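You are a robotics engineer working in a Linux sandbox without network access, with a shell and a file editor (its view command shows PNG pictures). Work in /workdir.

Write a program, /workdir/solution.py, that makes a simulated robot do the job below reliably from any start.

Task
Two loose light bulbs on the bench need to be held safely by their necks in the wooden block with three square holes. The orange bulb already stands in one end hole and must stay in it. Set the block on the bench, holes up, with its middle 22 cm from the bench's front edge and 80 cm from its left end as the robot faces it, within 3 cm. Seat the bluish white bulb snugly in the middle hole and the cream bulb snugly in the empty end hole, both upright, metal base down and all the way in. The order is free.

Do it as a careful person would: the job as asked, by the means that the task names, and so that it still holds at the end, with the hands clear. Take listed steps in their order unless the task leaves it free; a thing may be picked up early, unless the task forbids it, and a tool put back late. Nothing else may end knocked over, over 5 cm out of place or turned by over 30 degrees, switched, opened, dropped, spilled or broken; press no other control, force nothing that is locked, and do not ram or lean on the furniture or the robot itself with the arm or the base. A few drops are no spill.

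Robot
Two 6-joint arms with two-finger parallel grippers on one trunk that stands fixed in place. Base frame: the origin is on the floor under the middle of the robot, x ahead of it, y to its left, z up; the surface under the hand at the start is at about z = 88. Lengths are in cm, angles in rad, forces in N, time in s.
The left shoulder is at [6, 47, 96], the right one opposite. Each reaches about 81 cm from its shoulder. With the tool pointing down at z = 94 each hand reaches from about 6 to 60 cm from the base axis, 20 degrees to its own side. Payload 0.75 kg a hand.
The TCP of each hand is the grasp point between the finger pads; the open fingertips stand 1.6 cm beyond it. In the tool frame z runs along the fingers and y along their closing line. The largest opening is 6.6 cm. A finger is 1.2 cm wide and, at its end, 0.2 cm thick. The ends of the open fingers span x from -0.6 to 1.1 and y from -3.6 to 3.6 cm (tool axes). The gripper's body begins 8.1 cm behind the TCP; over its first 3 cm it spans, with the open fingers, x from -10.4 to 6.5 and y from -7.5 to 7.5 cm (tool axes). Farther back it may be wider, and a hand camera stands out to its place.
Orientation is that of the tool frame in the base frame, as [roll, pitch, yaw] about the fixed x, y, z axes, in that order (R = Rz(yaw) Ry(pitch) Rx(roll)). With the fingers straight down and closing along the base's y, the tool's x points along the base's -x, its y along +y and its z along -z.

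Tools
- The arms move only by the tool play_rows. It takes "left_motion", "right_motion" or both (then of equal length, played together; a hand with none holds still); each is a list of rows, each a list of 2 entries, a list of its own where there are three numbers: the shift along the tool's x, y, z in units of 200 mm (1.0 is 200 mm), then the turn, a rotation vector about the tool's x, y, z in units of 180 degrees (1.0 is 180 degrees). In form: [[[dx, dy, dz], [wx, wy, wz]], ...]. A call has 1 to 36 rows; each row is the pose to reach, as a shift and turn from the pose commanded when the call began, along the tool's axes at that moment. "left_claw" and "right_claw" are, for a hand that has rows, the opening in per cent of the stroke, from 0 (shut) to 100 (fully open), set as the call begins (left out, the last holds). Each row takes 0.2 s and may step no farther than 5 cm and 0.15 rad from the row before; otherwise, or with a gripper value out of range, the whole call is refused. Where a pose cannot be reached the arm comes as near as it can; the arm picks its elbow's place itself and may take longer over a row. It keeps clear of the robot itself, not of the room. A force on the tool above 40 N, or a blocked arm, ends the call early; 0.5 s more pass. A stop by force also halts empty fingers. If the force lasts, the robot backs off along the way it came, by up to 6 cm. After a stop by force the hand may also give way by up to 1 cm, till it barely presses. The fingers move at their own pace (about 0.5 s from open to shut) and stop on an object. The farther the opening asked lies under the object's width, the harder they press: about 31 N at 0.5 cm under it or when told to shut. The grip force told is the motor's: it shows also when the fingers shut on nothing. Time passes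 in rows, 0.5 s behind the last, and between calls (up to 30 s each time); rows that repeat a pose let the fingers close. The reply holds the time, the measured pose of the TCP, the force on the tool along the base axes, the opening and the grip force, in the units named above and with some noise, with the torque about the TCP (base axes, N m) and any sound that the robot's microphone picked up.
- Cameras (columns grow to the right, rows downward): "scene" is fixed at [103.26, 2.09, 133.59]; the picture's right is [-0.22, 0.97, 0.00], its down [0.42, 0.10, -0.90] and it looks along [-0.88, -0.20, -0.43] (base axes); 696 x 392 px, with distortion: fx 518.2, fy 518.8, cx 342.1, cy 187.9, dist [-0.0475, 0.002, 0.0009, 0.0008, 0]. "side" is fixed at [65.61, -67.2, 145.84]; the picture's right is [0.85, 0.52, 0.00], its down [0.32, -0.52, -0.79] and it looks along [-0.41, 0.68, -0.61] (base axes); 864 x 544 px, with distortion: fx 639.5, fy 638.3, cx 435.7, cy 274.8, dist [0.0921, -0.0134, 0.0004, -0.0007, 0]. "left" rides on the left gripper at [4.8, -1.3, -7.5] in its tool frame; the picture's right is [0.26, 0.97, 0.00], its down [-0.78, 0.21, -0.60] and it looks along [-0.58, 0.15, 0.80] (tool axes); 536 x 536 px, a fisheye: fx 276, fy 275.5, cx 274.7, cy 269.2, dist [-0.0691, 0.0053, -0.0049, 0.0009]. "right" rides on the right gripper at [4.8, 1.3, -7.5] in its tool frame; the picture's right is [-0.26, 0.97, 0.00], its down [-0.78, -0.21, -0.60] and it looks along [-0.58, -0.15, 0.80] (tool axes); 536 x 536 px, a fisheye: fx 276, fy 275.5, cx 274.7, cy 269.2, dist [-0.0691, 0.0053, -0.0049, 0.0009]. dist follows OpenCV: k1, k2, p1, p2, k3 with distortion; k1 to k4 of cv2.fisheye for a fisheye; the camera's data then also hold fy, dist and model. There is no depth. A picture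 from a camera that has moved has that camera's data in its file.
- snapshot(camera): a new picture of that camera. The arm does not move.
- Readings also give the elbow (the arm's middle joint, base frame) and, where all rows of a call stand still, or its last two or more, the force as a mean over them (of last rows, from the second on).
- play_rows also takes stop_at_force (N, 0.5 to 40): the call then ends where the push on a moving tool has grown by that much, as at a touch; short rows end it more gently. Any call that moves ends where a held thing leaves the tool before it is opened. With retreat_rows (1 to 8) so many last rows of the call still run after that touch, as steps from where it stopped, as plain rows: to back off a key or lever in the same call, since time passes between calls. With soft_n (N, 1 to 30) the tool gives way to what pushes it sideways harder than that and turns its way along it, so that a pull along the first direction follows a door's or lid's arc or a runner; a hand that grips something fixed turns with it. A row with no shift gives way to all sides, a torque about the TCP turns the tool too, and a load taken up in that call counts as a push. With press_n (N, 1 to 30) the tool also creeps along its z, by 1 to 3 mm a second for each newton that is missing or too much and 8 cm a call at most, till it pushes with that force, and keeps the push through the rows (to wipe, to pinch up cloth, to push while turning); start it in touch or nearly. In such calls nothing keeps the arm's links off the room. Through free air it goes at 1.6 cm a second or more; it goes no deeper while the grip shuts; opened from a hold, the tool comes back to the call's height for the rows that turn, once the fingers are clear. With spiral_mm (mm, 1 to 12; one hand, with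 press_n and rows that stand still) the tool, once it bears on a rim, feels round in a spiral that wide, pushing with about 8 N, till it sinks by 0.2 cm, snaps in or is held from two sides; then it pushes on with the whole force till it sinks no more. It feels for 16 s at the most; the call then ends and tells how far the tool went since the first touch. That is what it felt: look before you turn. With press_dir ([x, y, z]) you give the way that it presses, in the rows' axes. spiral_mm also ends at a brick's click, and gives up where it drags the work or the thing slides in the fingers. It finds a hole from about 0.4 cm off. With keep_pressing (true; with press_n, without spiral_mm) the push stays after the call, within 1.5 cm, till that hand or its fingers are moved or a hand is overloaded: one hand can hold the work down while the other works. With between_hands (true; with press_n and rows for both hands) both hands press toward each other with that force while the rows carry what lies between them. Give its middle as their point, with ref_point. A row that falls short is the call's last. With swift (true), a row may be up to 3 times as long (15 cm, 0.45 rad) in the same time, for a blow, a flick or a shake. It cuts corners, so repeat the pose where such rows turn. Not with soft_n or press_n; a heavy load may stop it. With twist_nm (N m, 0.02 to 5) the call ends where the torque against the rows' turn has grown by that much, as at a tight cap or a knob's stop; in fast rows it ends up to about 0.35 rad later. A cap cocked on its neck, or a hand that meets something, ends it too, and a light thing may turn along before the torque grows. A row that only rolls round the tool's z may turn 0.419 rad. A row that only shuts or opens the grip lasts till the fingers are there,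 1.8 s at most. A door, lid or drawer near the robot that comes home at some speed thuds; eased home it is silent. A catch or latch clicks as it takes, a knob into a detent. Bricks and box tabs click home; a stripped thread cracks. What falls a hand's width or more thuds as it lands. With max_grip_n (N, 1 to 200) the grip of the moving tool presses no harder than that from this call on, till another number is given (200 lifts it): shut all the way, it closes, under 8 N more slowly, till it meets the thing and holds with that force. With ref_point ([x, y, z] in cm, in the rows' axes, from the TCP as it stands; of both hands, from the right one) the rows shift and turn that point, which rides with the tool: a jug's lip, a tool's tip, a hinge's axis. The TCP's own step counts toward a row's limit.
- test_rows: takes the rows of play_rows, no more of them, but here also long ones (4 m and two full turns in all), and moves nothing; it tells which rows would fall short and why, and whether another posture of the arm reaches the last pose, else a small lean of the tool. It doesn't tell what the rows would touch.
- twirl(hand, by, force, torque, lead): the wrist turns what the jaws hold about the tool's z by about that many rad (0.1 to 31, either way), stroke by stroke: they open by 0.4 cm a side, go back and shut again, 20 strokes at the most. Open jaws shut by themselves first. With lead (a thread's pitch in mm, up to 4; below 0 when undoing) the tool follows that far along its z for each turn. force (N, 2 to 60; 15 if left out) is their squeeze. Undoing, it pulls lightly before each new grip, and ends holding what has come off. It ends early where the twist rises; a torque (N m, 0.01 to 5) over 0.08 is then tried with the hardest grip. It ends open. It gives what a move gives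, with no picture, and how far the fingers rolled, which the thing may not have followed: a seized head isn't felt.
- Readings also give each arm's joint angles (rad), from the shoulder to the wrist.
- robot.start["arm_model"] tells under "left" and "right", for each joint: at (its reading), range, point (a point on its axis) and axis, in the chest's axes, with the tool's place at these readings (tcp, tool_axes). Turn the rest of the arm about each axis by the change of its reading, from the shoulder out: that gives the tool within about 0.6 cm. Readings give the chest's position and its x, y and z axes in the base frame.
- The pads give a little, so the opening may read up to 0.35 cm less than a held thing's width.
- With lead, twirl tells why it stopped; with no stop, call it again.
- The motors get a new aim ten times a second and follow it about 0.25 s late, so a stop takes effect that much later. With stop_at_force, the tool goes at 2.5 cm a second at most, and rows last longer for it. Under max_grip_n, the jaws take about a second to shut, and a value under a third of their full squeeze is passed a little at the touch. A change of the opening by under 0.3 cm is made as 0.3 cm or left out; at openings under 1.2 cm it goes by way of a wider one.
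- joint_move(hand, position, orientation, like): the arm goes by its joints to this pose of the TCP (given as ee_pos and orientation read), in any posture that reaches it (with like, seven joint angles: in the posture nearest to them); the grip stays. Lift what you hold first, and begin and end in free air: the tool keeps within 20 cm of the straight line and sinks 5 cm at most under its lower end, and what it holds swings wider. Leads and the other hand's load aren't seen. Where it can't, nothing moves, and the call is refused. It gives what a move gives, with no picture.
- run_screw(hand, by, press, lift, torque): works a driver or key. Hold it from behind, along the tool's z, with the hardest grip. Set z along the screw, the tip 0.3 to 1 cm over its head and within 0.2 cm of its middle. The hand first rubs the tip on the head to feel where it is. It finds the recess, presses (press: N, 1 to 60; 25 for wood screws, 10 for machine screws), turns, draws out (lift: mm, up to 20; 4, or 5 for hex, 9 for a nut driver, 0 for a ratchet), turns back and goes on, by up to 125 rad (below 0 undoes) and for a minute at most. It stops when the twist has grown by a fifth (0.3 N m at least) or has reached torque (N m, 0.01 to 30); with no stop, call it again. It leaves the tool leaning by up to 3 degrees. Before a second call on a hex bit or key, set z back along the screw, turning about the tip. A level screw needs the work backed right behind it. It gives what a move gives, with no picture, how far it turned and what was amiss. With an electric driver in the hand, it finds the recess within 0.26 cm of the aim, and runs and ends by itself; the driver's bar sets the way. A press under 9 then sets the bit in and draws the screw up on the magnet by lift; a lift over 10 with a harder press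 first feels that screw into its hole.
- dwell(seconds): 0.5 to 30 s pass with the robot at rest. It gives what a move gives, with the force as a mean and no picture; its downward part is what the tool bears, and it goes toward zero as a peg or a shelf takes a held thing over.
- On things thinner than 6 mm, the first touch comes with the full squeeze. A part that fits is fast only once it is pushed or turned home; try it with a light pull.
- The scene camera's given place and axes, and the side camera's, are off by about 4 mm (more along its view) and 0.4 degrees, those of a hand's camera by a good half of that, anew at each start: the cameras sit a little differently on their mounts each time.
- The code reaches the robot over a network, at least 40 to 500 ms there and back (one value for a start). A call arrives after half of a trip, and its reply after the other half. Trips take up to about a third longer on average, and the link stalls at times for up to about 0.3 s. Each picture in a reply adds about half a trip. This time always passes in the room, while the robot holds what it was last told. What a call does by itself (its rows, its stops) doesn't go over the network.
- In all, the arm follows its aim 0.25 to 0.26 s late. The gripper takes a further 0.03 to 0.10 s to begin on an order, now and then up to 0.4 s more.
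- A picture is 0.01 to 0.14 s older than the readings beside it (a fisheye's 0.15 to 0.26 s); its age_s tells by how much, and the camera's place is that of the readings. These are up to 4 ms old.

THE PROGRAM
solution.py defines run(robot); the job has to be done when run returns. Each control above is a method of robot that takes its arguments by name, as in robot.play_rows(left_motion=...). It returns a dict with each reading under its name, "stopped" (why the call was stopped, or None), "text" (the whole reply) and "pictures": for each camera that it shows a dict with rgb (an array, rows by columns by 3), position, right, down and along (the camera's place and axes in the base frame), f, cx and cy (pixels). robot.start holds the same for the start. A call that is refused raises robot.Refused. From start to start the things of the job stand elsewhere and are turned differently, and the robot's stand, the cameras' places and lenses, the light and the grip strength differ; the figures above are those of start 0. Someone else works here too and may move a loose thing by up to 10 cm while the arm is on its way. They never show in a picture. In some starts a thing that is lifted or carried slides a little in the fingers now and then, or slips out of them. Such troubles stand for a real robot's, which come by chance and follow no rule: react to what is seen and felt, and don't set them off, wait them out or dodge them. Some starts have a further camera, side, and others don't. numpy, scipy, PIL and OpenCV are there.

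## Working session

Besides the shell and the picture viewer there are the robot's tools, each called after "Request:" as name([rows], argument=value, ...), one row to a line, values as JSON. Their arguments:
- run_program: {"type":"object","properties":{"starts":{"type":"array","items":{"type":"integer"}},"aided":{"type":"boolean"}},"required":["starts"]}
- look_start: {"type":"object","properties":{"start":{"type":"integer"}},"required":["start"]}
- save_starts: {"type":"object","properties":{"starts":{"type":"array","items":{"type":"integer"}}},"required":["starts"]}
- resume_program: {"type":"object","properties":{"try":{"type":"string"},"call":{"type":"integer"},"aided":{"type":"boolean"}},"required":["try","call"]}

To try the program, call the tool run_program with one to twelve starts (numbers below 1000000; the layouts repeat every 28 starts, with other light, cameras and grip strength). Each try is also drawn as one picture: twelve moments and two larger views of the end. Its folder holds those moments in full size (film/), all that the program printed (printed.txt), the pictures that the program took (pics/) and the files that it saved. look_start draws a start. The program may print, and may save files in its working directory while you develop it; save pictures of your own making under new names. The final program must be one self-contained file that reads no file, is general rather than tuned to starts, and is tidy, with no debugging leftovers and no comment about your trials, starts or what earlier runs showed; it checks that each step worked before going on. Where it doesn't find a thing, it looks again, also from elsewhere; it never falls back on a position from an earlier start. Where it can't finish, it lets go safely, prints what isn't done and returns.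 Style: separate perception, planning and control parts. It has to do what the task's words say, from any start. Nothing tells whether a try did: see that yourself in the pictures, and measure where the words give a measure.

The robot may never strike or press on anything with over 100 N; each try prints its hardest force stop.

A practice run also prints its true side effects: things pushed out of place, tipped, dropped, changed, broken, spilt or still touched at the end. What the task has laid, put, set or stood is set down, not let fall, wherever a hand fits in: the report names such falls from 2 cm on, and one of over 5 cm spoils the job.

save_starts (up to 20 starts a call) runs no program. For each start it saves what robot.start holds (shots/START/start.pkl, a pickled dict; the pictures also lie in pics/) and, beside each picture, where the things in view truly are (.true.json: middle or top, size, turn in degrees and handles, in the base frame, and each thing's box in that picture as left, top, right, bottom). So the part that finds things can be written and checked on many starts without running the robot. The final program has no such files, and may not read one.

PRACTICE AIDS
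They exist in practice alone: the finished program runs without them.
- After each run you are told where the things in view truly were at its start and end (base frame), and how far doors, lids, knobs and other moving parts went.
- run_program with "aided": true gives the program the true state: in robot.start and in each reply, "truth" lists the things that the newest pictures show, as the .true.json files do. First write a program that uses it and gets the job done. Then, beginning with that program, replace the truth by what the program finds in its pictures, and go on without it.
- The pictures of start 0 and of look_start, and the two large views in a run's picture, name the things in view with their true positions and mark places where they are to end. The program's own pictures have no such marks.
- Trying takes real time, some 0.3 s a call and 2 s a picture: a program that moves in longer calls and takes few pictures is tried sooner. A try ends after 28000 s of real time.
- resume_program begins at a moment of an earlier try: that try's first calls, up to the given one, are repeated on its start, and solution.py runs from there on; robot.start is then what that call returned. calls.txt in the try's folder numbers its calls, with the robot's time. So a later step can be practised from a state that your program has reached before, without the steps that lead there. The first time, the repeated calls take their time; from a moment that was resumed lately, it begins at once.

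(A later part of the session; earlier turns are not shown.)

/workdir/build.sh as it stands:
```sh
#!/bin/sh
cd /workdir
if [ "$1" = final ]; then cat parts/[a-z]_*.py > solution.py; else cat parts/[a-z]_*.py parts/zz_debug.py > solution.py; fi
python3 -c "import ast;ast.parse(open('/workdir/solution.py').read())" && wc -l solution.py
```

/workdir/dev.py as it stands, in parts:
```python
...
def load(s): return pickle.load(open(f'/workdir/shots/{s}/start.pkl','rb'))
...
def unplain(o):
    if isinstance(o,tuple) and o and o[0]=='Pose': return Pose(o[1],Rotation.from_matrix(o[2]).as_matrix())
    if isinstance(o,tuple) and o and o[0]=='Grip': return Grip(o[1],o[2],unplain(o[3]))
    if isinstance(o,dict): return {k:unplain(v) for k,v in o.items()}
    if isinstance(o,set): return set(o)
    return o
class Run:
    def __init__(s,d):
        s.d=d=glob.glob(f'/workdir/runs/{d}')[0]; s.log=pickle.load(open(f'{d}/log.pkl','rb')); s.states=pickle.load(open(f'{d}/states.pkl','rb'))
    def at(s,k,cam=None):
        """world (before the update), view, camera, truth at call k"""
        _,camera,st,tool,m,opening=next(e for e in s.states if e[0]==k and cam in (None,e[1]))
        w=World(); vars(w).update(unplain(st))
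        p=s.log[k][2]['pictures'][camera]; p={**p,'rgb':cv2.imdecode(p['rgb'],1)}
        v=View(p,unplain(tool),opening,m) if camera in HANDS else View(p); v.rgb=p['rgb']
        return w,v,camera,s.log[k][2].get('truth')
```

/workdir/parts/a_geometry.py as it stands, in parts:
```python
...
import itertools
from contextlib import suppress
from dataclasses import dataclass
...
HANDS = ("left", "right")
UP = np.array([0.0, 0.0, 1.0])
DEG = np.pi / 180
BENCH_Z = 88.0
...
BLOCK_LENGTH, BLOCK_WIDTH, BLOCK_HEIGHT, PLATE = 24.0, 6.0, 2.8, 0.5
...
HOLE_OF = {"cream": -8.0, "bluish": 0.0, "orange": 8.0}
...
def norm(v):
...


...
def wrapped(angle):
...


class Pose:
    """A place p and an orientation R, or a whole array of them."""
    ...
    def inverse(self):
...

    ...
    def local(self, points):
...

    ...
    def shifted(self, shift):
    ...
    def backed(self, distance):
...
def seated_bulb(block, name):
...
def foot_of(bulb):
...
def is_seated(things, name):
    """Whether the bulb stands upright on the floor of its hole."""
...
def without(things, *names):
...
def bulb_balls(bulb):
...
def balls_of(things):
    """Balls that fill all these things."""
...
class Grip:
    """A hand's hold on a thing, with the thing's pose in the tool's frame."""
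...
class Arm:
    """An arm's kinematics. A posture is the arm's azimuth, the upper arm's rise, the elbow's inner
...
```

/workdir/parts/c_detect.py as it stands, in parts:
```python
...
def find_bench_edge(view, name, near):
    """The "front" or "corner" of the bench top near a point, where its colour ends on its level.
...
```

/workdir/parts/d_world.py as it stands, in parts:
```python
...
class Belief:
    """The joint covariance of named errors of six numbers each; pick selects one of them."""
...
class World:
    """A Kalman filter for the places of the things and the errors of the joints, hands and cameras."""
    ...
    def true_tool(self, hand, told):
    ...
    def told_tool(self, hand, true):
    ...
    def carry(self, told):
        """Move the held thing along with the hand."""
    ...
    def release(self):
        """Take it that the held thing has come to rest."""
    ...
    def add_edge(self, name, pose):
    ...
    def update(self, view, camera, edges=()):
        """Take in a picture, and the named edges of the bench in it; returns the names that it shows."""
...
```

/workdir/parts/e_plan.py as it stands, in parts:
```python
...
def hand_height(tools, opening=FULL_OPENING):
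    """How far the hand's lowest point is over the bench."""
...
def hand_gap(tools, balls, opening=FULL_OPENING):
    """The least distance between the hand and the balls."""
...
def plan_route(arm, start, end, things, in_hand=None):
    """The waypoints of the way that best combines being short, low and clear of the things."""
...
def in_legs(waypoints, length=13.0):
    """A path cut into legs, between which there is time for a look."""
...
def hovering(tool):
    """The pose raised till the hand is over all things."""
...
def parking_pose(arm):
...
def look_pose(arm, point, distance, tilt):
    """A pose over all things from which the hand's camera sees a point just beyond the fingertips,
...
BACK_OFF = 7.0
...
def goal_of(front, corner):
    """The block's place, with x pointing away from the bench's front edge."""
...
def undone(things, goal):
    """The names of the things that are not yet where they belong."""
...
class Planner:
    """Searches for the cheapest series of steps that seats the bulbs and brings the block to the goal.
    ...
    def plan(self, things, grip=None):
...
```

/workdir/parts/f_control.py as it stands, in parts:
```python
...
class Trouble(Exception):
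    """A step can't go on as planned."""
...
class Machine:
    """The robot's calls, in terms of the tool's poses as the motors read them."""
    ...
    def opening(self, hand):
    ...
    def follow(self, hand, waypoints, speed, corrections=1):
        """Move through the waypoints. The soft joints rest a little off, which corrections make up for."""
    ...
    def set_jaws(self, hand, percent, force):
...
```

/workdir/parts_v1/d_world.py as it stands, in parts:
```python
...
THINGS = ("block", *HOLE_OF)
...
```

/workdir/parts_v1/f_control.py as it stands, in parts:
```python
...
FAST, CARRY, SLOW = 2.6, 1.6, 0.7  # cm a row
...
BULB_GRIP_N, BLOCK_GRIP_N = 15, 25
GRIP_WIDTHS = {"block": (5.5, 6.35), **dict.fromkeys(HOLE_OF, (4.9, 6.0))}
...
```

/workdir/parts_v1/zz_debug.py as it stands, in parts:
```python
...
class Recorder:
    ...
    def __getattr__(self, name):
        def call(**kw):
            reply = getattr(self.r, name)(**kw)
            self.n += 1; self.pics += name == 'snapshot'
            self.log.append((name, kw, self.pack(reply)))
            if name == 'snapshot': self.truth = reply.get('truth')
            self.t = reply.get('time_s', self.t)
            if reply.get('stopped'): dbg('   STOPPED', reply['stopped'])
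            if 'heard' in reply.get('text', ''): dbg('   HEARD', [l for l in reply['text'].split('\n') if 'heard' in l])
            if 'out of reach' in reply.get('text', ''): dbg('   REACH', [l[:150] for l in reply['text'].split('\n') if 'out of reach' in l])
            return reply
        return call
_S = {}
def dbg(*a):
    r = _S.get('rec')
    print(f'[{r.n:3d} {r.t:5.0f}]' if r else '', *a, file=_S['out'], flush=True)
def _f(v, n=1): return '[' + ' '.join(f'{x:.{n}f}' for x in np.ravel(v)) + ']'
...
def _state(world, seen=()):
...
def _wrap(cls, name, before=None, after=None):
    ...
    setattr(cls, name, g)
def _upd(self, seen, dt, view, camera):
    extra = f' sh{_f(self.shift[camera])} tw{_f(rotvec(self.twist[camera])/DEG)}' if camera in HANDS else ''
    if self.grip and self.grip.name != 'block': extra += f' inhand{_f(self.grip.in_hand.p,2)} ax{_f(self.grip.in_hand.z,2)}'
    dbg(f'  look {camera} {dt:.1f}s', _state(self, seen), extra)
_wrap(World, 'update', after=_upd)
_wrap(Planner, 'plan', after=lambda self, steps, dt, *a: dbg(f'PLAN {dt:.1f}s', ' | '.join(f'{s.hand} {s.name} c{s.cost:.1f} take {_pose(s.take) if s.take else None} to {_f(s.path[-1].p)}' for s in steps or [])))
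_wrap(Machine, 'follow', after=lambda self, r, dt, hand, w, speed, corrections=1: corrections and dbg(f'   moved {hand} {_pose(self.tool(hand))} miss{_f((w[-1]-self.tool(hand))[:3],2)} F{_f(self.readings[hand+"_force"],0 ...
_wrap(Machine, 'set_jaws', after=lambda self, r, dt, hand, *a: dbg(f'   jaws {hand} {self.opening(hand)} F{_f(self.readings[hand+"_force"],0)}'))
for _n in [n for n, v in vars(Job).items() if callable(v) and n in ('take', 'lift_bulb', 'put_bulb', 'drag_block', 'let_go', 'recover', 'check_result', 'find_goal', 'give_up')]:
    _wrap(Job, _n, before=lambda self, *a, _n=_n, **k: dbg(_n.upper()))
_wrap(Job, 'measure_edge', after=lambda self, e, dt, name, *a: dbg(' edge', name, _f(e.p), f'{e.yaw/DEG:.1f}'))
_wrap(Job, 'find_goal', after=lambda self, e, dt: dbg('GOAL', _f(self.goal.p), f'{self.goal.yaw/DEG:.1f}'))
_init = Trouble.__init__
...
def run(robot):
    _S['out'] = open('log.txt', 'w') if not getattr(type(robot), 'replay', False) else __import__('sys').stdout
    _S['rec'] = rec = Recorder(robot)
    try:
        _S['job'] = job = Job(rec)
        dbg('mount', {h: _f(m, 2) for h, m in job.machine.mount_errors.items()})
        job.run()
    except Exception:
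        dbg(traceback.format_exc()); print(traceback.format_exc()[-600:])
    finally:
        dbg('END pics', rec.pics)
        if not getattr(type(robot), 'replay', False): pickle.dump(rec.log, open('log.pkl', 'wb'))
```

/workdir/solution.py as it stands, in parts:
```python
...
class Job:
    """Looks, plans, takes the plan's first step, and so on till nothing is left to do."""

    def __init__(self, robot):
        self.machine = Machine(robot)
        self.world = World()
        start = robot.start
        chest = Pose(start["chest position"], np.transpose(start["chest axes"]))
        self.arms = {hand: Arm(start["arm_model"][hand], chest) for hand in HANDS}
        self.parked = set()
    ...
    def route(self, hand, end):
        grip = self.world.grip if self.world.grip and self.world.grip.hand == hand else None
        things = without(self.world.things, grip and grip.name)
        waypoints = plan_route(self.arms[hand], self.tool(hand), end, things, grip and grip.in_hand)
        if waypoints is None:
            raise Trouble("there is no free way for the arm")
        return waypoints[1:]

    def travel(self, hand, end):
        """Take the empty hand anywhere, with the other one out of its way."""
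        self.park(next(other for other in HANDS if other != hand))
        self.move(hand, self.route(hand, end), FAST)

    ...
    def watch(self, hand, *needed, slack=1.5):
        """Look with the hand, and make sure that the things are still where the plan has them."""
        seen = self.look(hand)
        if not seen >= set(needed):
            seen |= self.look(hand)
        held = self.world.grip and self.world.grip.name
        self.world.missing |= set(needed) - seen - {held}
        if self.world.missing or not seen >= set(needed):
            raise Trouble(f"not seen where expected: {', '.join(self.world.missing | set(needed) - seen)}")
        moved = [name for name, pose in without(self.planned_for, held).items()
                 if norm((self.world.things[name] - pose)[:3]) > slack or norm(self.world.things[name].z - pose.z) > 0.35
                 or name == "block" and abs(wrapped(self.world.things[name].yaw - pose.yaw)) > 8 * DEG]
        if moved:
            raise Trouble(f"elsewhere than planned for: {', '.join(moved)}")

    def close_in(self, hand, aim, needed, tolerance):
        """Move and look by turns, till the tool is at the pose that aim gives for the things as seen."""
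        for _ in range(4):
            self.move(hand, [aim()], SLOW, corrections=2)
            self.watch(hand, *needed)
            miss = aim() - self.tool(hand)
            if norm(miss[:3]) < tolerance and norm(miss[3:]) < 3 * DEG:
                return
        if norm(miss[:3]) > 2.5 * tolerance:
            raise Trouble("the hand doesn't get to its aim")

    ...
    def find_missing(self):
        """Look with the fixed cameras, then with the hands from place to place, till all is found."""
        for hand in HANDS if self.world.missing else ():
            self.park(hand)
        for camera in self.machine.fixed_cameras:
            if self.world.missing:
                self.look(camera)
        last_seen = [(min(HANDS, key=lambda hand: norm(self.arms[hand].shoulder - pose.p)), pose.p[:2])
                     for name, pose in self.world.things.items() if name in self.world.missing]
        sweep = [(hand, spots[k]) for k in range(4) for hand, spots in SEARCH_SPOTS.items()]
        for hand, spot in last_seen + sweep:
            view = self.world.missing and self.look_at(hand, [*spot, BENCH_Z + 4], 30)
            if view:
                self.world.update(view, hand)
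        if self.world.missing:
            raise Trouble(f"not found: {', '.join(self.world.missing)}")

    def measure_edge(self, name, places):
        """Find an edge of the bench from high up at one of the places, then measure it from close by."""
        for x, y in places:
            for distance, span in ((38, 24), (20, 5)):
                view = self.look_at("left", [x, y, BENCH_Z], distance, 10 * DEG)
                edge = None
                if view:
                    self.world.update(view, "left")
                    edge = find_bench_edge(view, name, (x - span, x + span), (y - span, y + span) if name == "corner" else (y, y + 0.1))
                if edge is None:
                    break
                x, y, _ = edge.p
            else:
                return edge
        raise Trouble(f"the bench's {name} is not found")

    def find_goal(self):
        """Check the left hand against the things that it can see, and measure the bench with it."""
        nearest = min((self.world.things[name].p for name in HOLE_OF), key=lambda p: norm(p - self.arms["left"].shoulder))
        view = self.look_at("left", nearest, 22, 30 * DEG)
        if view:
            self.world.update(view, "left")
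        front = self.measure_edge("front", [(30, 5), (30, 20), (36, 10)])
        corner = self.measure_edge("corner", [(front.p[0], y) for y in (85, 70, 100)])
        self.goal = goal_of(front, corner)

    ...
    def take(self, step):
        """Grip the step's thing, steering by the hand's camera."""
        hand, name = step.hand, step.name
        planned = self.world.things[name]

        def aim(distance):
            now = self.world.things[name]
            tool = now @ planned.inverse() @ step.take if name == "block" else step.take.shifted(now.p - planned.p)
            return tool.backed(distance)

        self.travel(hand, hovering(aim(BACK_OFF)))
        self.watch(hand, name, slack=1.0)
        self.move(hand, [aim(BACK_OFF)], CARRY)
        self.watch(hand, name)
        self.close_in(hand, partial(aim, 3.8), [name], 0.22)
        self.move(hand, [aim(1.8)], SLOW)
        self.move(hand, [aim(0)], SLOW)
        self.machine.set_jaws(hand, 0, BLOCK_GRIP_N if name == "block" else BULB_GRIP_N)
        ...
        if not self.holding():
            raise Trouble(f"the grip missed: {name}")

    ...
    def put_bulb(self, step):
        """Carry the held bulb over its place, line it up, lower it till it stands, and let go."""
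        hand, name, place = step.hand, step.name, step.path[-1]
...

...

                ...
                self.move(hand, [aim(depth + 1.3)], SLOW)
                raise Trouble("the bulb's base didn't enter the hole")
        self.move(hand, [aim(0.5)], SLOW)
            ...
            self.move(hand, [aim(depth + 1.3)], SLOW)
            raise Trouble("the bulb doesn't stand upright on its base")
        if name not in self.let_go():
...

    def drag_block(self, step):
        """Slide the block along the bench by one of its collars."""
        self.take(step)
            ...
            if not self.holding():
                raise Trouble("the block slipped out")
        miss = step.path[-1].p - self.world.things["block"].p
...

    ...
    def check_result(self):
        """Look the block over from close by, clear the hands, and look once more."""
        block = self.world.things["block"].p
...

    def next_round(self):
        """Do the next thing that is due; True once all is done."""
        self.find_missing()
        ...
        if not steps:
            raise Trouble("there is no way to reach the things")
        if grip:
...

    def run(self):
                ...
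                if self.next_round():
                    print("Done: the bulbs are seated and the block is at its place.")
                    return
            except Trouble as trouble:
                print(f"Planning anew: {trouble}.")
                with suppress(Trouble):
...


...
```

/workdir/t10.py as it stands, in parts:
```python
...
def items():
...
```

```bash
cd /workdir; cat > parts/g_job.py <<'EOF'


# ======================================================================================
# The job
# ======================================================================================

MOST_ROUNDS, MOST_REPEATS = 45, 5
SEARCH_SPOTS = [("left", 42, 12), ("right", 42, -22), ("left", 42, -8), ("right", 46, -4),
                ("left", 36, 30), ("right", 36, -40), ("left", 55, 10), ("right", 56, -25)]


def differs(pose, other, shift, angle):
    return norm(pose.p - other.p) > shift or norm(pose.z - other.z) > angle


class Job:
    """Looks, plans, takes the plan's first step, and so on till nothing is left to do."""

    def __init__(self, robot):
        self.machine = Machine(robot)
        self.arms = self.machine.arms
        self.world = World(self.arms, self.machine.fixed_cameras)
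        self.parked = set()
        self.planned_for = {}
        self.bench_measured = False

    @property
    def goal(self):
        return goal_of(**self.world.edges)

    # ---- moving and looking ----

    def tool(self, hand):
        return self.world.true_tool(hand, self.machine.tool(hand))

    def grip_of(self, hand):
        return self.world.grip if self.world.grip and self.world.grip.hand == hand else None

    def by_nearness(self, point):
        return sorted(HANDS, key=lambda hand: (hand in self.parked, norm(self.arms[hand].shoulder - point)))

    def move(self, hand, waypoints, speed, corrections=1):
        self.parked.discard(hand)
        try:
            self.machine.follow(hand, [self.world.told_tool(hand, pose) for pose in waypoints], speed, corrections)
        finally:
            if self.grip_of(hand):
                self.world.carry(self.machine.tool(hand))

    def route(self, hand, end):
        grip = self.grip_of(hand)
        things = without(self.world.things, grip and grip.name)
        waypoints = plan_route(self.arms[hand], self.tool(hand), end, things, grip and grip.in_hand)
        if waypoints is None:
            raise Trouble("there is no free way for the arm")
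        return waypoints[1:]

    def travel(self, hand, end):
        """Take the empty hand anywhere, with the other one out of its way."""
        self.park(*set(HANDS) - {hand})
        self.move(hand, self.route(hand, end), FAST)

    def park(self, *hands):
        for hand in hands:
            if hand not in self.parked:
                self.move(hand, self.route(hand, parking_pose(self.arms[hand])), FAST, corrections=0)
                self.parked.add(hand)

    def look(self, camera):
        return self.world.update(self.machine.view(camera), camera)

    def look_from_afar(self):
        for camera in self.machine.fixed_cameras:
            if self.world.missing:
                self.look(camera)

    def go_to_look(self, hand, point, distance, tilt=25 * DEG):
        """Bring the hand's camera over a point; False if that is out of its reach."""
        pose = look_pose(self.arms[hand], np.asarray(point, float), distance, tilt)
        if pose is not None:
            self.travel(hand, pose)
        return pose is not None

    def watch(self, hand, *needed, slack=1.5):
        """Look with the hand, and make sure that the things are still where the plan has them."""
        seen = self.look(hand)
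        if not seen >= set(needed):
            seen |= self.look(hand)
        held = self.world.grip and self.world.grip.name
        self.world.missing |= set(needed) - seen - {held}
        self.look_from_afar()
        unseen = self.world.missing | set(needed) - seen
        if unseen:
            raise Trouble(f"not seen where expected: {', '.join(sorted(unseen))}")
        for name, pose in without(self.planned_for, held).items():
            now = self.world.things[name]
            if differs(now, pose, slack, 20 * DEG) or name == "block" and abs(wrapped(now.yaw - pose.yaw)) > 8 * DEG:
                raise Trouble(f"elsewhere than planned for: {name}")

    def close_in(self, hand, aim, needed, way, tolerance):
        """Move and look by turns, till the tool is in line with the pose that aim gives for the things
        as seen. Along the way that the tool goes next, it may be a little off."""
        for _ in range(4):
            self.move(hand, [aim()], SLOW, corrections=2)
            self.watch(hand, *needed)
            miss = aim() - self.tool(hand)
            off = max(norm(np.cross(miss[:3], way)), abs(miss[:3] @ way) / 3)
            if off < tolerance and norm(miss[3:]) < 3 * DEG:
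                return
        if off > 2.5 * tolerance:
            raise Trouble("the hand doesn't get to its aim")

    # ---- finding the things and the goal ----

    def find_missing(self):
        """Look with the fixed cameras, then with the hands from place to place, till all is found."""
        self.look_from_afar()
        if self.world.missing and self.world.grip:
            self.put_aside()
        if self.world.missing:
            self.park(*HANDS)
            self.look_from_afar()
        last_seen = [(self.by_nearness(pose.p)[0], *pose.p[:2])
                     for name, pose in self.world.things.items() if name in self.world.missing]
        for hand, x, y in last_seen + SEARCH_SPOTS:
            if self.world.missing and self.go_to_look(hand, [x, y, BENCH_Z + 4], 30):
                self.look(hand)
        if self.world.missing:
            raise Trouble(f"not found: {', '.join(sorted(self.world.missing))}")

    def sight_edge(self, name, near, distance):
        if not self.go_to_look("left", near, distance, 10 * DEG):
            return None, None
        view = self.machine.view("left")
        self.world.aim(view, "left")
        return view, find_bench_edge(view, name, near)

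    def measure_edge(self, name, places):
        """Find an edge of the bench from high up at one of the places, and again from close by."""
        for x, y in places:
            view, far = self.sight_edge(name, np.array([x, y, BENCH_Z]), 38)
            if far is not None:
                self.world.add_edge(name, far)
                self.world.update(view, "left", [name])
                view, near = self.sight_edge(name, self.world.edges[name].p, 20)
                if near is not None and norm(near.p - far.p) < 4 and name in self.world.update(view, "left", [name]):
                    return
        raise Trouble(f"the bench's {name} is not found")

    def measure_bench(self):
        """Check the left hand against the things that it can see, and measure the bench with it."""
        bulbs = [self.world.things[name].p for name in HOLE_OF]
        if self.go_to_look("left", min(bulbs, key=lambda p: norm(p - self.arms["left"].shoulder)), 22, 30 * DEG):
            self.look("left")
        self.measure_edge("front", [(30, 5), (30, 20), (36, 10)])
        self.measure_edge("corner", [(self.world.edges["front"].p[0], y) for y in (85, 70, 100)])
        self.bench_measured = True

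    # ---- the steps ----

    def take(self, step):
        """Grip the step's thing, steering by the hand's camera."""
        hand, name = step.hand, step.name
        planned = self.world.things[name]

        def aim(distance):
            now = self.world.things[name]
            tool = now @ planned.inverse() @ step.take if name == "block" else step.take.shifted(now.p - planned.p)
            return tool.backed(distance)

        self.travel(hand, hovering(aim(BACK_OFF)))
        self.watch(hand, name, slack=1.0)
        self.move(hand, [aim(BACK_OFF)], CARRY)
        self.watch(hand, name)
        self.close_in(hand, partial(aim, 3.8), [name], step.take.z, 0.22)
        self.move(hand, [aim(1.8)], SLOW)
        self.move(hand, [aim(0)], SLOW)
        self.machine.set_jaws(hand, 0, BLOCK_GRIP_N if name == "block" else BULB_GRIP_N)
        in_hand = self.tool(hand).inverse() @ self.world.things[name]
        self.world.grip = Grip(hand, name, in_hand if name == "block" else in_hand.shifted([0, -in_hand.p[1], 0]))
        if not self.holding():
            raise Trouble(f"the grip missed: {name}")

    def holding(self):
        least, most = GRIP_WIDTHS[self.world.grip.name]
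        return least < self.machine.opening(self.world.grip.hand) < most

    def let_go(self):
        """Open the hand, draw it back, and see that the thing has stayed."""
        hand, name = self.world.grip.hand, self.world.grip.name
        self.world.release()
        self.world.missing.add(name)
        self.machine.set_jaws(hand, 100, BLOCK_GRIP_N)
        self.move(hand, [self.tool(hand).backed(BACK_OFF)], SLOW, corrections=0)
        self.look(hand)

    def lift_bulb(self, step):
        self.take(step)
        self.watch(step.hand, step.name)
        self.move(step.hand, [self.tool(step.hand).shifted(1.2 * UP)], SLOW)
        self.watch(step.hand, step.name)

    def put_bulb(self, step):
        """Carry the held bulb over its place, line it up, lower it till it stands, and let go."""
        hand, name, place = step.hand, step.name, step.path[-1]
        seat = is_seated({**self.world.things, name: place}, name)
        needed, depth = ([name, "block"], BLOCK_HEIGHT - PLATE) if seat else ([name], 0)
        planned_hold = self.world.grip.in_hand

        def target():
            return Pose(seated_bulb(self.world.things["block"], name).p, place.R) if seat else place

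        def aim(height):
            if differs(self.world.grip.in_hand, planned_hold, 1.0, 8 * DEG):
                raise Trouble("the bulb has slid in the fingers")
            return target().shifted(height * UP) @ self.world.grip.in_hand.inverse()

        def foot_offset():
            return foot_of(self.world.things[name]) - foot_of(target())

        for leg in in_legs([self.tool(hand), *self.route(hand, aim(depth + 1.3))]):
            self.move(hand, leg, CARRY)
            self.watch(hand, name)
            aim(0)
        self.close_in(hand, partial(aim, depth + 0.9), needed, UP, 0.15 if seat else 0.4)
        if seat:
            for height in (depth + 0.2, depth - 0.8):
                self.move(hand, [aim(height)], SLOW)
            self.watch(hand, *needed)
            if foot_offset()[2] > depth - 0.3 or norm(foot_offset()[:2]) > 0.7:
                raise Trouble("the bulb's base didn't enter the hole")
        self.move(hand, [aim(0.5)], SLOW)
        for _ in range(3):
            self.move(hand, [aim(-0.15 if seat else -0.35)], SLOW, corrections=0)
            self.watch(hand, *needed)
            if foot_offset()[2] < 0.15:
                break
        if foot_offset()[2] > 0.6 or self.world.things[name].lean > 7 * DEG:
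            raise Trouble("the bulb doesn't stand upright on its base")
        self.let_go()

    def put_aside(self):
        """Stand the held bulb on a free place of the bench."""
        step = Planner(self.arms, self.goal).put_aside(self.world.things, self.world.grip)
        if step is None:
            raise Trouble("there is no place for the bulb")
        missing, self.world.missing, self.planned_for = self.world.missing, set(), {}
        try:
            self.put_bulb(step)
        finally:
            self.world.missing |= missing

    def drag_block(self, step):
        """Slide the block along the bench by one of its collars."""
        self.take(step)
        hand, hold = step.hand, self.world.grip.in_hand.inverse()
        self.planned_for = {name: pose for name, pose in self.world.things.items()
                            if name != "block" and not is_seated(self.world.things, name)}
        for leg in in_legs([self.world.things["block"], *step.path]):
            self.move(hand, [block @ hold for block in leg], 1.5 * SLOW)
            self.watch(hand)
            if not self.holding():
                raise Trouble("the block slipped out")
        miss = step.path[-1].p - self.world.things["block"].p
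        if 0.3 < norm(miss) < 3:
            self.move(hand, [self.tool(hand).shifted(miss)], SLOW)
        self.let_go()

    def recover(self):
        """After trouble: draw a bulb that is still held out of the block, and an empty hand back."""
        grip = self.world.grip
        if grip and (grip.name == "block" or not self.holding()):
            self.let_go()
        elif grip:
            foot = self.world.things["block"].local(foot_of(self.world.things[grip.name]))
            if abs(foot[0]) < BLOCK_LENGTH / 2 and abs(foot[1]) < BLOCK_WIDTH / 2 and foot[2] < BLOCK_HEIGHT + 0.8:
                self.move(grip.hand, [self.tool(grip.hand).shifted((BLOCK_HEIGHT + 1.3 - foot[2]) * UP)], SLOW)
        else:
            for hand in HANDS:
                if hand_gap(self.tool(hand), balls_of(self.world.things)) < 1.0:
                    self.move(hand, [self.tool(hand).backed(BACK_OFF / 2)], SLOW, corrections=0)

    # ---- the whole ----

    def check_result(self):
        """Look the block over from close by, clear the hands, and look once more."""
        block = self.world.things["block"].p
        unseen = set(THINGS)
        for hand in self.by_nearness(block):
            if unseen and self.go_to_look(hand, block + 4 * UP, 28, 30 * DEG):
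                unseen -= self.look(hand)
        self.park(*HANDS)
        for camera in self.machine.fixed_cameras:
            unseen -= self.look(camera)
        self.world.missing |= unseen
        return not self.world.missing and not undone(self.world.things, self.goal)

    def next_round(self):
        """Do the next thing that is due; True once all is done."""
        self.find_missing()
        if not self.bench_measured:
            self.measure_bench()
            return False
        grip = self.world.grip
        if not grip and not undone(self.world.things, self.goal):
            return self.check_result()
        self.planned_for = dict(self.world.things)
        steps = Planner(self.arms, self.goal).plan(self.world.things, grip)
        if not steps:
            self.world.missing |= set(undone(self.world.things, self.goal)) - {grip and grip.name}
            raise Trouble("there is no way to reach the things")
        if grip:
            self.put_bulb(steps[0])
        elif steps[0].name == "block":
            self.drag_block(steps[0])
        else:
            self.lift_bulb(steps[0])
        if not self.world.grip:
            self.look(self.machine.fixed_cameras[0])
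        return False

    def give_up(self):
        """Set down what is held, clear the hands, and tell what isn't done."""
        with suppress(Trouble):
            if self.world.grip:
                self.put_aside()
        with suppress(Trouble):
            if self.world.grip:
                hand, lowest = self.world.grip.hand, bulb_balls(self.world.things[self.world.grip.name])
                height = np.min(lowest[:, 2] - lowest[:, 3]) - BENCH_Z
                self.move(hand, [self.tool(hand).shifted(-min(height, hand_height(self.tool(hand))) * UP)], SLOW)
        with suppress(Trouble):
            if self.world.grip:
                self.let_go()
        with suppress(Trouble):
            self.park(*HANDS)
        known = self.bench_measured and not self.world.missing
        left = undone(self.world.things, self.goal) if known else THINGS
        print(f"Not done, or not seen to be done: {', '.join(left) or 'the last check'}.")

    def run(self):
        for camera in self.machine.fixed_cameras:
            self.world.update(self.machine.view(camera, self.machine.robot.start), camera)
        troubles = Counter()
        for _ in range(MOST_ROUNDS):
            try:
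                if self.next_round():
                    print("Done: the bulbs are seated and the block is at its place.")
                    return
            except Trouble as trouble:
                print(f"Planning anew: {trouble}.")
                troubles[str(trouble)] += 1
                with suppress(Trouble):
                    self.recover()
                if max(troubles.values()) > MOST_REPEATS:
                    break
        self.give_up()


def run(robot):
    Job(robot).run()
EOF
sed -i 's/^from contextlib import suppress/from collections import Counter\nfrom contextlib import suppress/' parts/a_geometry.py
python3 - <<'EOF'
p='/workdir/parts/zz_debug.py'; s=open(p).read()
a=s.index('def _upd('); b=s.index("_wrap(Planner, 'plan'")
s=s[:a]+'''def _plain(o):
    if isinstance(o, Pose): return ('Pose', o.p.copy(), o.R.copy())
    if isinstance(o, Grip): return ('Grip', o.hand, o.name, _plain(o.in_hand))
    if isinstance(o, Belief): return ('Belief', list(o.pick), o.covariance.copy())
    if isinstance(o, dict): return {k: _plain(v) for k, v in o.items() if k != 'arms'}
    if isinstance(o, set): return set(o)
    return o
_S['states'] = []
def _pre(self, view, camera, edges=()):
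    m = _S['job'].machine
    _S['states'].append((_S['rec'].n, camera, _plain(vars(self)), _plain(view.tool), m.mount_errors.get(camera), m.readings.get(camera + '_opening'), list(edges)))
def _upd(self, seen, dt, view, camera, edges=()):
    extra = f' J{_f(self.errors["joints", camera]/DEG)} flex{_f(self.errors[camera][:3])}' if camera in HANDS else ''
    if self.grip and self.grip.name != 'block': extra += f' inhand{_f(self.grip.in_hand.p,2)} ax{_f(self.grip.in_hand.z,2)}'
    dbg(f'  look {camera} {dt:.1f}s', _state(self, seen), extra)
_wrap(World, 'update', before=_pre, after=_upd)
'''+s[b:]
s=s.replace("""_wrap(Job, 'measure_edge', after=lambda self, e, dt, name, *a: dbg(' edge', name, _f(e.p), f'{e.yaw/DEG:.1f}'))
_wrap(Job, 'find_goal', after=lambda self, e, dt: dbg('GOAL', _f(self.goal.p), f'{self.goal.yaw/DEG:.1f}'))""",
"""_wrap(Job, 'sight_edge', after=lambda self, e, dt, name, *a: dbg(' edge', name, e[1] and (_f(e[1].p), f'{e[1].yaw/DEG:.1f}')))
_wrap(Job, 'measure_bench', after=lambda self, e, dt: dbg('GOAL', _f(self.goal.p), f'{self.goal.yaw/DEG:.1f}'))
_wrap(Job, 'check_result', after=lambda self, e, dt: dbg('RESULT goal', _f(self.goal.p), 'block', _f(self.world.things['block'].p)))""")
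s=s.replace("'check_result', 'find_goal', 'give_up')]","'check_result', 'put_aside', 'give_up')]")
s=s.replace("pickle.dump(rec.log, open('log.pkl', 'wb'))","pickle.dump(rec.log, open('log.pkl', 'wb')); pickle.dump(_S['states'], open('states.pkl', 'wb'))")
s=s.replace("""        if not getattr(type(robot), 'replay', False): pickle.dump(rec.log, open('log.pkl', 'wb')); pickle.dump(_S['states'], open('states.pkl', 'wb'))""","""        if not getattr(type(robot), 'replay', False):
            pickle.dump(rec.log, open('log.pkl', 'wb')); pickle.dump(_S['states'], open('states.pkl', 'wb'))""")
s=s.replace("""            return reply
        return call""","""            return reply
        def guarded(**kw):
            try: return call(**kw)
            except self.Refused as e: dbg('   REFUSED', e); raise
        return guarded""")
s=s.replace("    _S['rec'] = rec = Recorder(robot)\n","    _S['rec'] = rec = Recorder(robot); _S['states'] = []\n")
open(p,'w').write(s)
p='/workdir/dev.py'; s=open(p).read()
s=s.replace("""    if isinstance(o,dict): return {k:unplain""","""    if isinstance(o,tuple) and o and o[0]=='Belief': return Belief(o[1],o[2])
    if isinstance(o,dict): return {k:unplain""")
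s=s.replace("""        _,camera,st,tool,m,opening=next(e for e in s.states if e[0]==k and cam in (None,e[1]))
        w=World(); vars(w).update(unplain(st))""","""        _,camera,st,tool,m,opening,s.edges=next(e for e in s.states if e[0]==k and cam in (None,e[1]))
        w=World(s.arms,[]); vars(w).update(unplain(st))""")
s=s.replace("""s.states=pickle.load(open(f'{d}/states.pkl','rb'))""","""s.states=pickle.load(open(f'{d}/states.pkl','rb'))
        r=s.log[0][2]; s.arms={h:Arm(r['arm_model'][h],Pose(r['chest position'],np.transpose(r['chest axes']))) for h in HANDS}""")
open(p,'w').write(s)
EOF
./build.sh; export OMP_NUM_THREADS=1; time python3 fake.py 0 2>&1 | cut -c1-220 | tail -30
```

```text
2014 solution.py
  File "<string>", line 1716, in measure_bench
  File "<string>", line 1701, in measure_edge
  File "<string>", line 1972, in g
  File "<string>", line 1694, in sight_edge
  File "<string>", line 1530, in view
  File "<string>", line 1948, in guarded
  File "<string>", line 1938, in call
  File "/workdir/fake.py", line 12, in snapshot
    if s.k>4: raise RuntimeError('enough')
              ^^^^^^^^^^^^^^^^^^^^^^^^^^^^
RuntimeError: enough

):
  File "<string>", line 2008, in run
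  File "<string>", line 1907, in run
  File "<string>", line 1862, in next_round
  File "<string>", line 1972, in g
  File "<string>", line 1716, in measure_bench
  File "<string>", line 1701, in measure_edge
  File "<string>", line 1972, in g
  File "<string>", line 1694, in sight_edge
  File "<string>", line 1530, in view
  File "<string>", line 1948, in guarded
  File "<string>", line 1938, in call
  File "/workdir/fake.py", line 12, in snapshot
    if s.k>4: raise RuntimeError('enough')
              ^^^^^^^^^^^^^^^^^^^^^^^^^^^^
RuntimeError: enough

[ 15     0] END pics 4
real	0m31.457s
user	0m30.658s
sys	0m0.855s
```

Request:
run_program(starts=[4,0], aided=true)

```text
start 4: the program ran to its end; ended at 241 s after 143 calls; force stops 0; side effects: none; picture: runs/012_start4/film.png
truly, at the start (base frame, cm): bulb holding block middle [43.4, -7.4, 89.4], turned 90.0 degrees; repair bench top top [63.0, 5.0, 88.0], turned -90.0 degrees; daylight bulb middle [38.2, 14.0, 93.3], turned 172.0 degrees; middle bulb block hole top [43.4, -7.4, 88.5], turned 90.0 degrees; warm white bulb middle [33.8, -13.4, 93.3], turned 51.0 degrees; right bulb block hole top [43.4, -15.4, 88.5], turned 90.0 degrees; amber bulb middle [43.4, 0.6, 93.8], turned 90.0 degrees; cable lug middle [55.4, -6.4, 88.6], turned 99.0 degrees; cartridge fuse middle [55.4, 10.0, 89.0], turned 98.0 degrees; cartridge fuse middle [54.4, 20.0, 89.0], turned 78.0 degrees; battery drawer middle [41.9, 5.0, 75.7], slid to 0.0 (shut 0.0, open 36.0); cable lug middle [59.9, -5.2, 88.6], turned 92.0 degrees; sleeved wire splice middle [62.5, -27.0, 88.3], turned 85.0 degrees; fuse tester switch middle [62.9, 9.5, 91.5], turned to -20.0 degrees (shut -20.0, open 20.0); cable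 lug middle [64.4, -4.0, 88.6], turned 85.0 degrees; sleeved wire splice middle [67.0, -28.0, 88.3], turned 94.0 degrees
truly, at the end (base frame, cm): bulb holding block middle [47.1, 15.7, 89.4], turned 90.0 degrees; repair bench top top [63.0, 5.0, 88.0], turned -90.0 degrees; daylight bulb middle [47.2, 15.6, 93.8], turned -135.0 degrees; middle bulb block hole top [47.1, 15.7, 88.5], turned 90.0 degrees; warm white bulb middle [47.3, 7.6, 93.8], turned 40.0 degrees; right bulb block hole top [47.1, 7.7, 88.5], turned 90.0 degrees; amber bulb middle [47.1, 23.7, 93.8], turned 90.0 degrees; voltage test pen switch middle [53.9, 41.2, 89.9], turned to -20.0 degrees (shut -20.0, open 20.0); left hinge screw head middle [29.0, -65.5, 93.5], turned to 0.0 degrees (shut 0.0, open 360.0); voltage test pen middle [53.9, 36.3, 88.8], turned -90.0 degrees; left hinge screw middle [29.0, -65.5, 92.2], slid to 0.0 (shut 0.0, open 1.6); dead battery tub middle [54.7, -56.5, 91.8], turned 90.0 degrees; middle hinge screw head middle [29.0, -71.0, 93.5], turned to 0.0 degrees (shut 0.0, open 360.0); middle hinge screw middle [29.0, -71.0, 92.2], slid to 0.0 (shut 0.0, open 1.6); penlight cell middle [40.0, 71.0, 88.6], turned 170.0 degrees; cartridge fuse middle [54.4, 20.0, 89.0], turned 78.0 degrees
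truly, parts that move: battery drawer slides from 0 (shut) to 360 (open) mm: 0 at the start, 0 to 0 on the way, 0 at the end; fuse tester switch turns from -20 (shut) to 20 (open) degrees: -20 at the start, -20 to -20 on the way, -20 at the end; left hinge screw head turns from 0 (shut) to 360 (open) degrees: 0 at the start, 0 to 0 on the way, 0 at the end; left hinge screw slides from 0 (shut) to 16 (open) mm: 0 at the start, 0 to 0 on the way, 0 at the end; middle hinge screw head turns from 0 (shut) to 360 (open) degrees: 0 at the start, 0 to 0 on the way, 0 at the end; middle hinge screw slides from 0 (shut) to 16 (open) mm: 0 at the start, 0 to 0 on the way, 0 at the end; terminal drawer slides from 0 (shut) to 360 (open) mm: 0 at the start, 0 to 0 on the way, 0 at the end; voltage test pen switch turns from -20 (shut) to 20 (open) degrees: -20 at the start, -20 to -20 on the way, -20 at the end
Done: the bulbs are seated and the block is at its place.

start 0: the program ran to its end; ended at 281 s after 149 calls; force stops 0; side effects: none; picture: runs/012_start0/film.png
truly, at the start (base frame, cm): bulb holding block middle [52.4, -17.2, 89.4], turned 90.0 degrees; repair bench top top [63.0, -15.0, 88.0], turned -90.0 degrees; daylight bulb middle [39.7, -0.8, 93.3], turned -15.0 degrees; middle bulb block hole top [52.4, -17.2, 88.5], turned 90.0 degrees; warm white bulb middle [37.6, -27.9, 93.3], turned -86.0 degrees; right bulb block hole top [52.4, -25.2, 88.5], turned 90.0 degrees; amber bulb middle [52.4, -9.2, 93.8], turned 90.0 degrees; cable lug middle [60.0, -22.7, 88.6], turned 99.0 degrees; cartridge fuse middle [59.0, 3.7, 89.0], turned 78.0 degrees; cartridge fuse middle [60.0, -6.3, 89.0], turned 98.0 degrees; battery drawer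 middle [41.9, -15.0, 75.7], slid to 0.0 (shut 0.0, open 36.0); cable lug middle [64.5, -21.5, 88.6], turned 92.0 degrees; voltage test pen middle [58.5, 20.0, 88.8], turned -90.0 degrees; voltage test pen switch middle [58.5, 24.9, 89.9], turned to -20.0 degrees (shut -20.0, open 20.0); sleeved wire splice middle [62.5, -47.0, 88.3], turned 85.0 degrees; cable lug middle [69.0, -20.3, 88.6], turned 85.0 degrees
truly, at the end (base frame, cm): bulb holding block middle [47.2, -5.2, 89.4], turned 91.0 degrees; repair bench top top [63.0, -15.0, 88.0], turned -90.0 degrees; daylight bulb middle [47.2, -5.2, 93.8], turned -7.0 degrees; middle bulb block hole top [47.2, -5.2, 88.5], turned 91.0 degrees; warm white bulb middle [47.5, -13.2, 93.8], turned -1.0 degrees; right bulb block hole top [47.3, -13.2, 88.5], turned 91.0 degrees; penlight cell middle [40.0, 51.0, 88.6], turned 170.0 degrees; remote battery bay spring contact middle [41.6, 58.0, 90.8], slid to -0.0 (shut 0.0, open 0.8); guest room remote middle [44.0, 58.0, 89.2], turned -90.0 degrees; guest room remote power key middle [50.8, 58.0, 89.9], slid to -0.0 (shut 0.0, open 0.3); guest room smoke alarm test key middle [58.5, 45.0, 91.1], slid to -0.0 (shut 0.0, open 0.3); remote tester switch middle [47.2, 67.5, 91.9], turned to -20.0 degrees (shut -20.0, open 20.0); smoke alarm battery bay spring contact middle [63.2, 42.5, 92.1], slid to -0.0 (shut 0.0, open 0.6); sponge middle [36.0, 69.5, 89.6]; guest room smoke alarm middle [62.0, 45.0, 89.9], turned -90.0 degrees; voltage test pen switch middle [58.5, 24.9, 89.9], turned to -20.0 degrees (shut -20.0, open 20.0)
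truly, parts that move: battery drawer slides from 0 (shut) to 360 (open) mm: 0 at the start, 0 to 0 on the way, 0 at the end; voltage test pen switch turns from -20 (shut) to 20 (open) degrees: -20 at the start, -20 to -20 on the way, -20 at the end; fuse tester switch turns from -20 (shut) to 20 (open) degrees: -20 at the start, -20 to -20 on the way, -20 at the end; guest room smoke alarm test key slides from 0 (shut) to 3 (open) mm: -0 at the start, -0 to -0 on the way, -0 at the end; remote battery bay spring contact slides from 0 (shut) to 8 (open) mm: -0 at the start, -0 to -0 on the way, -0 at the end; guest room remote power key slides from 0 (shut) to 3 (open) mm: -0 at the start, -0 to -0 on the way, -0 at the end; smoke alarm battery bay spring contact slides from 0 (shut) to 6 (open) mm: -0 at the start, -0 to -0 on the way, -0 at the end; remote tester switch turns from -20 (shut) to 20 (open) degrees: -20 at the start, -20 to -20 on the way, -20 at the end
Planning anew: elsewhere than planned for: cream.
Planning anew: elsewhere than planned for: cream.
Done: the bulbs are seated and the block is at its place.
```

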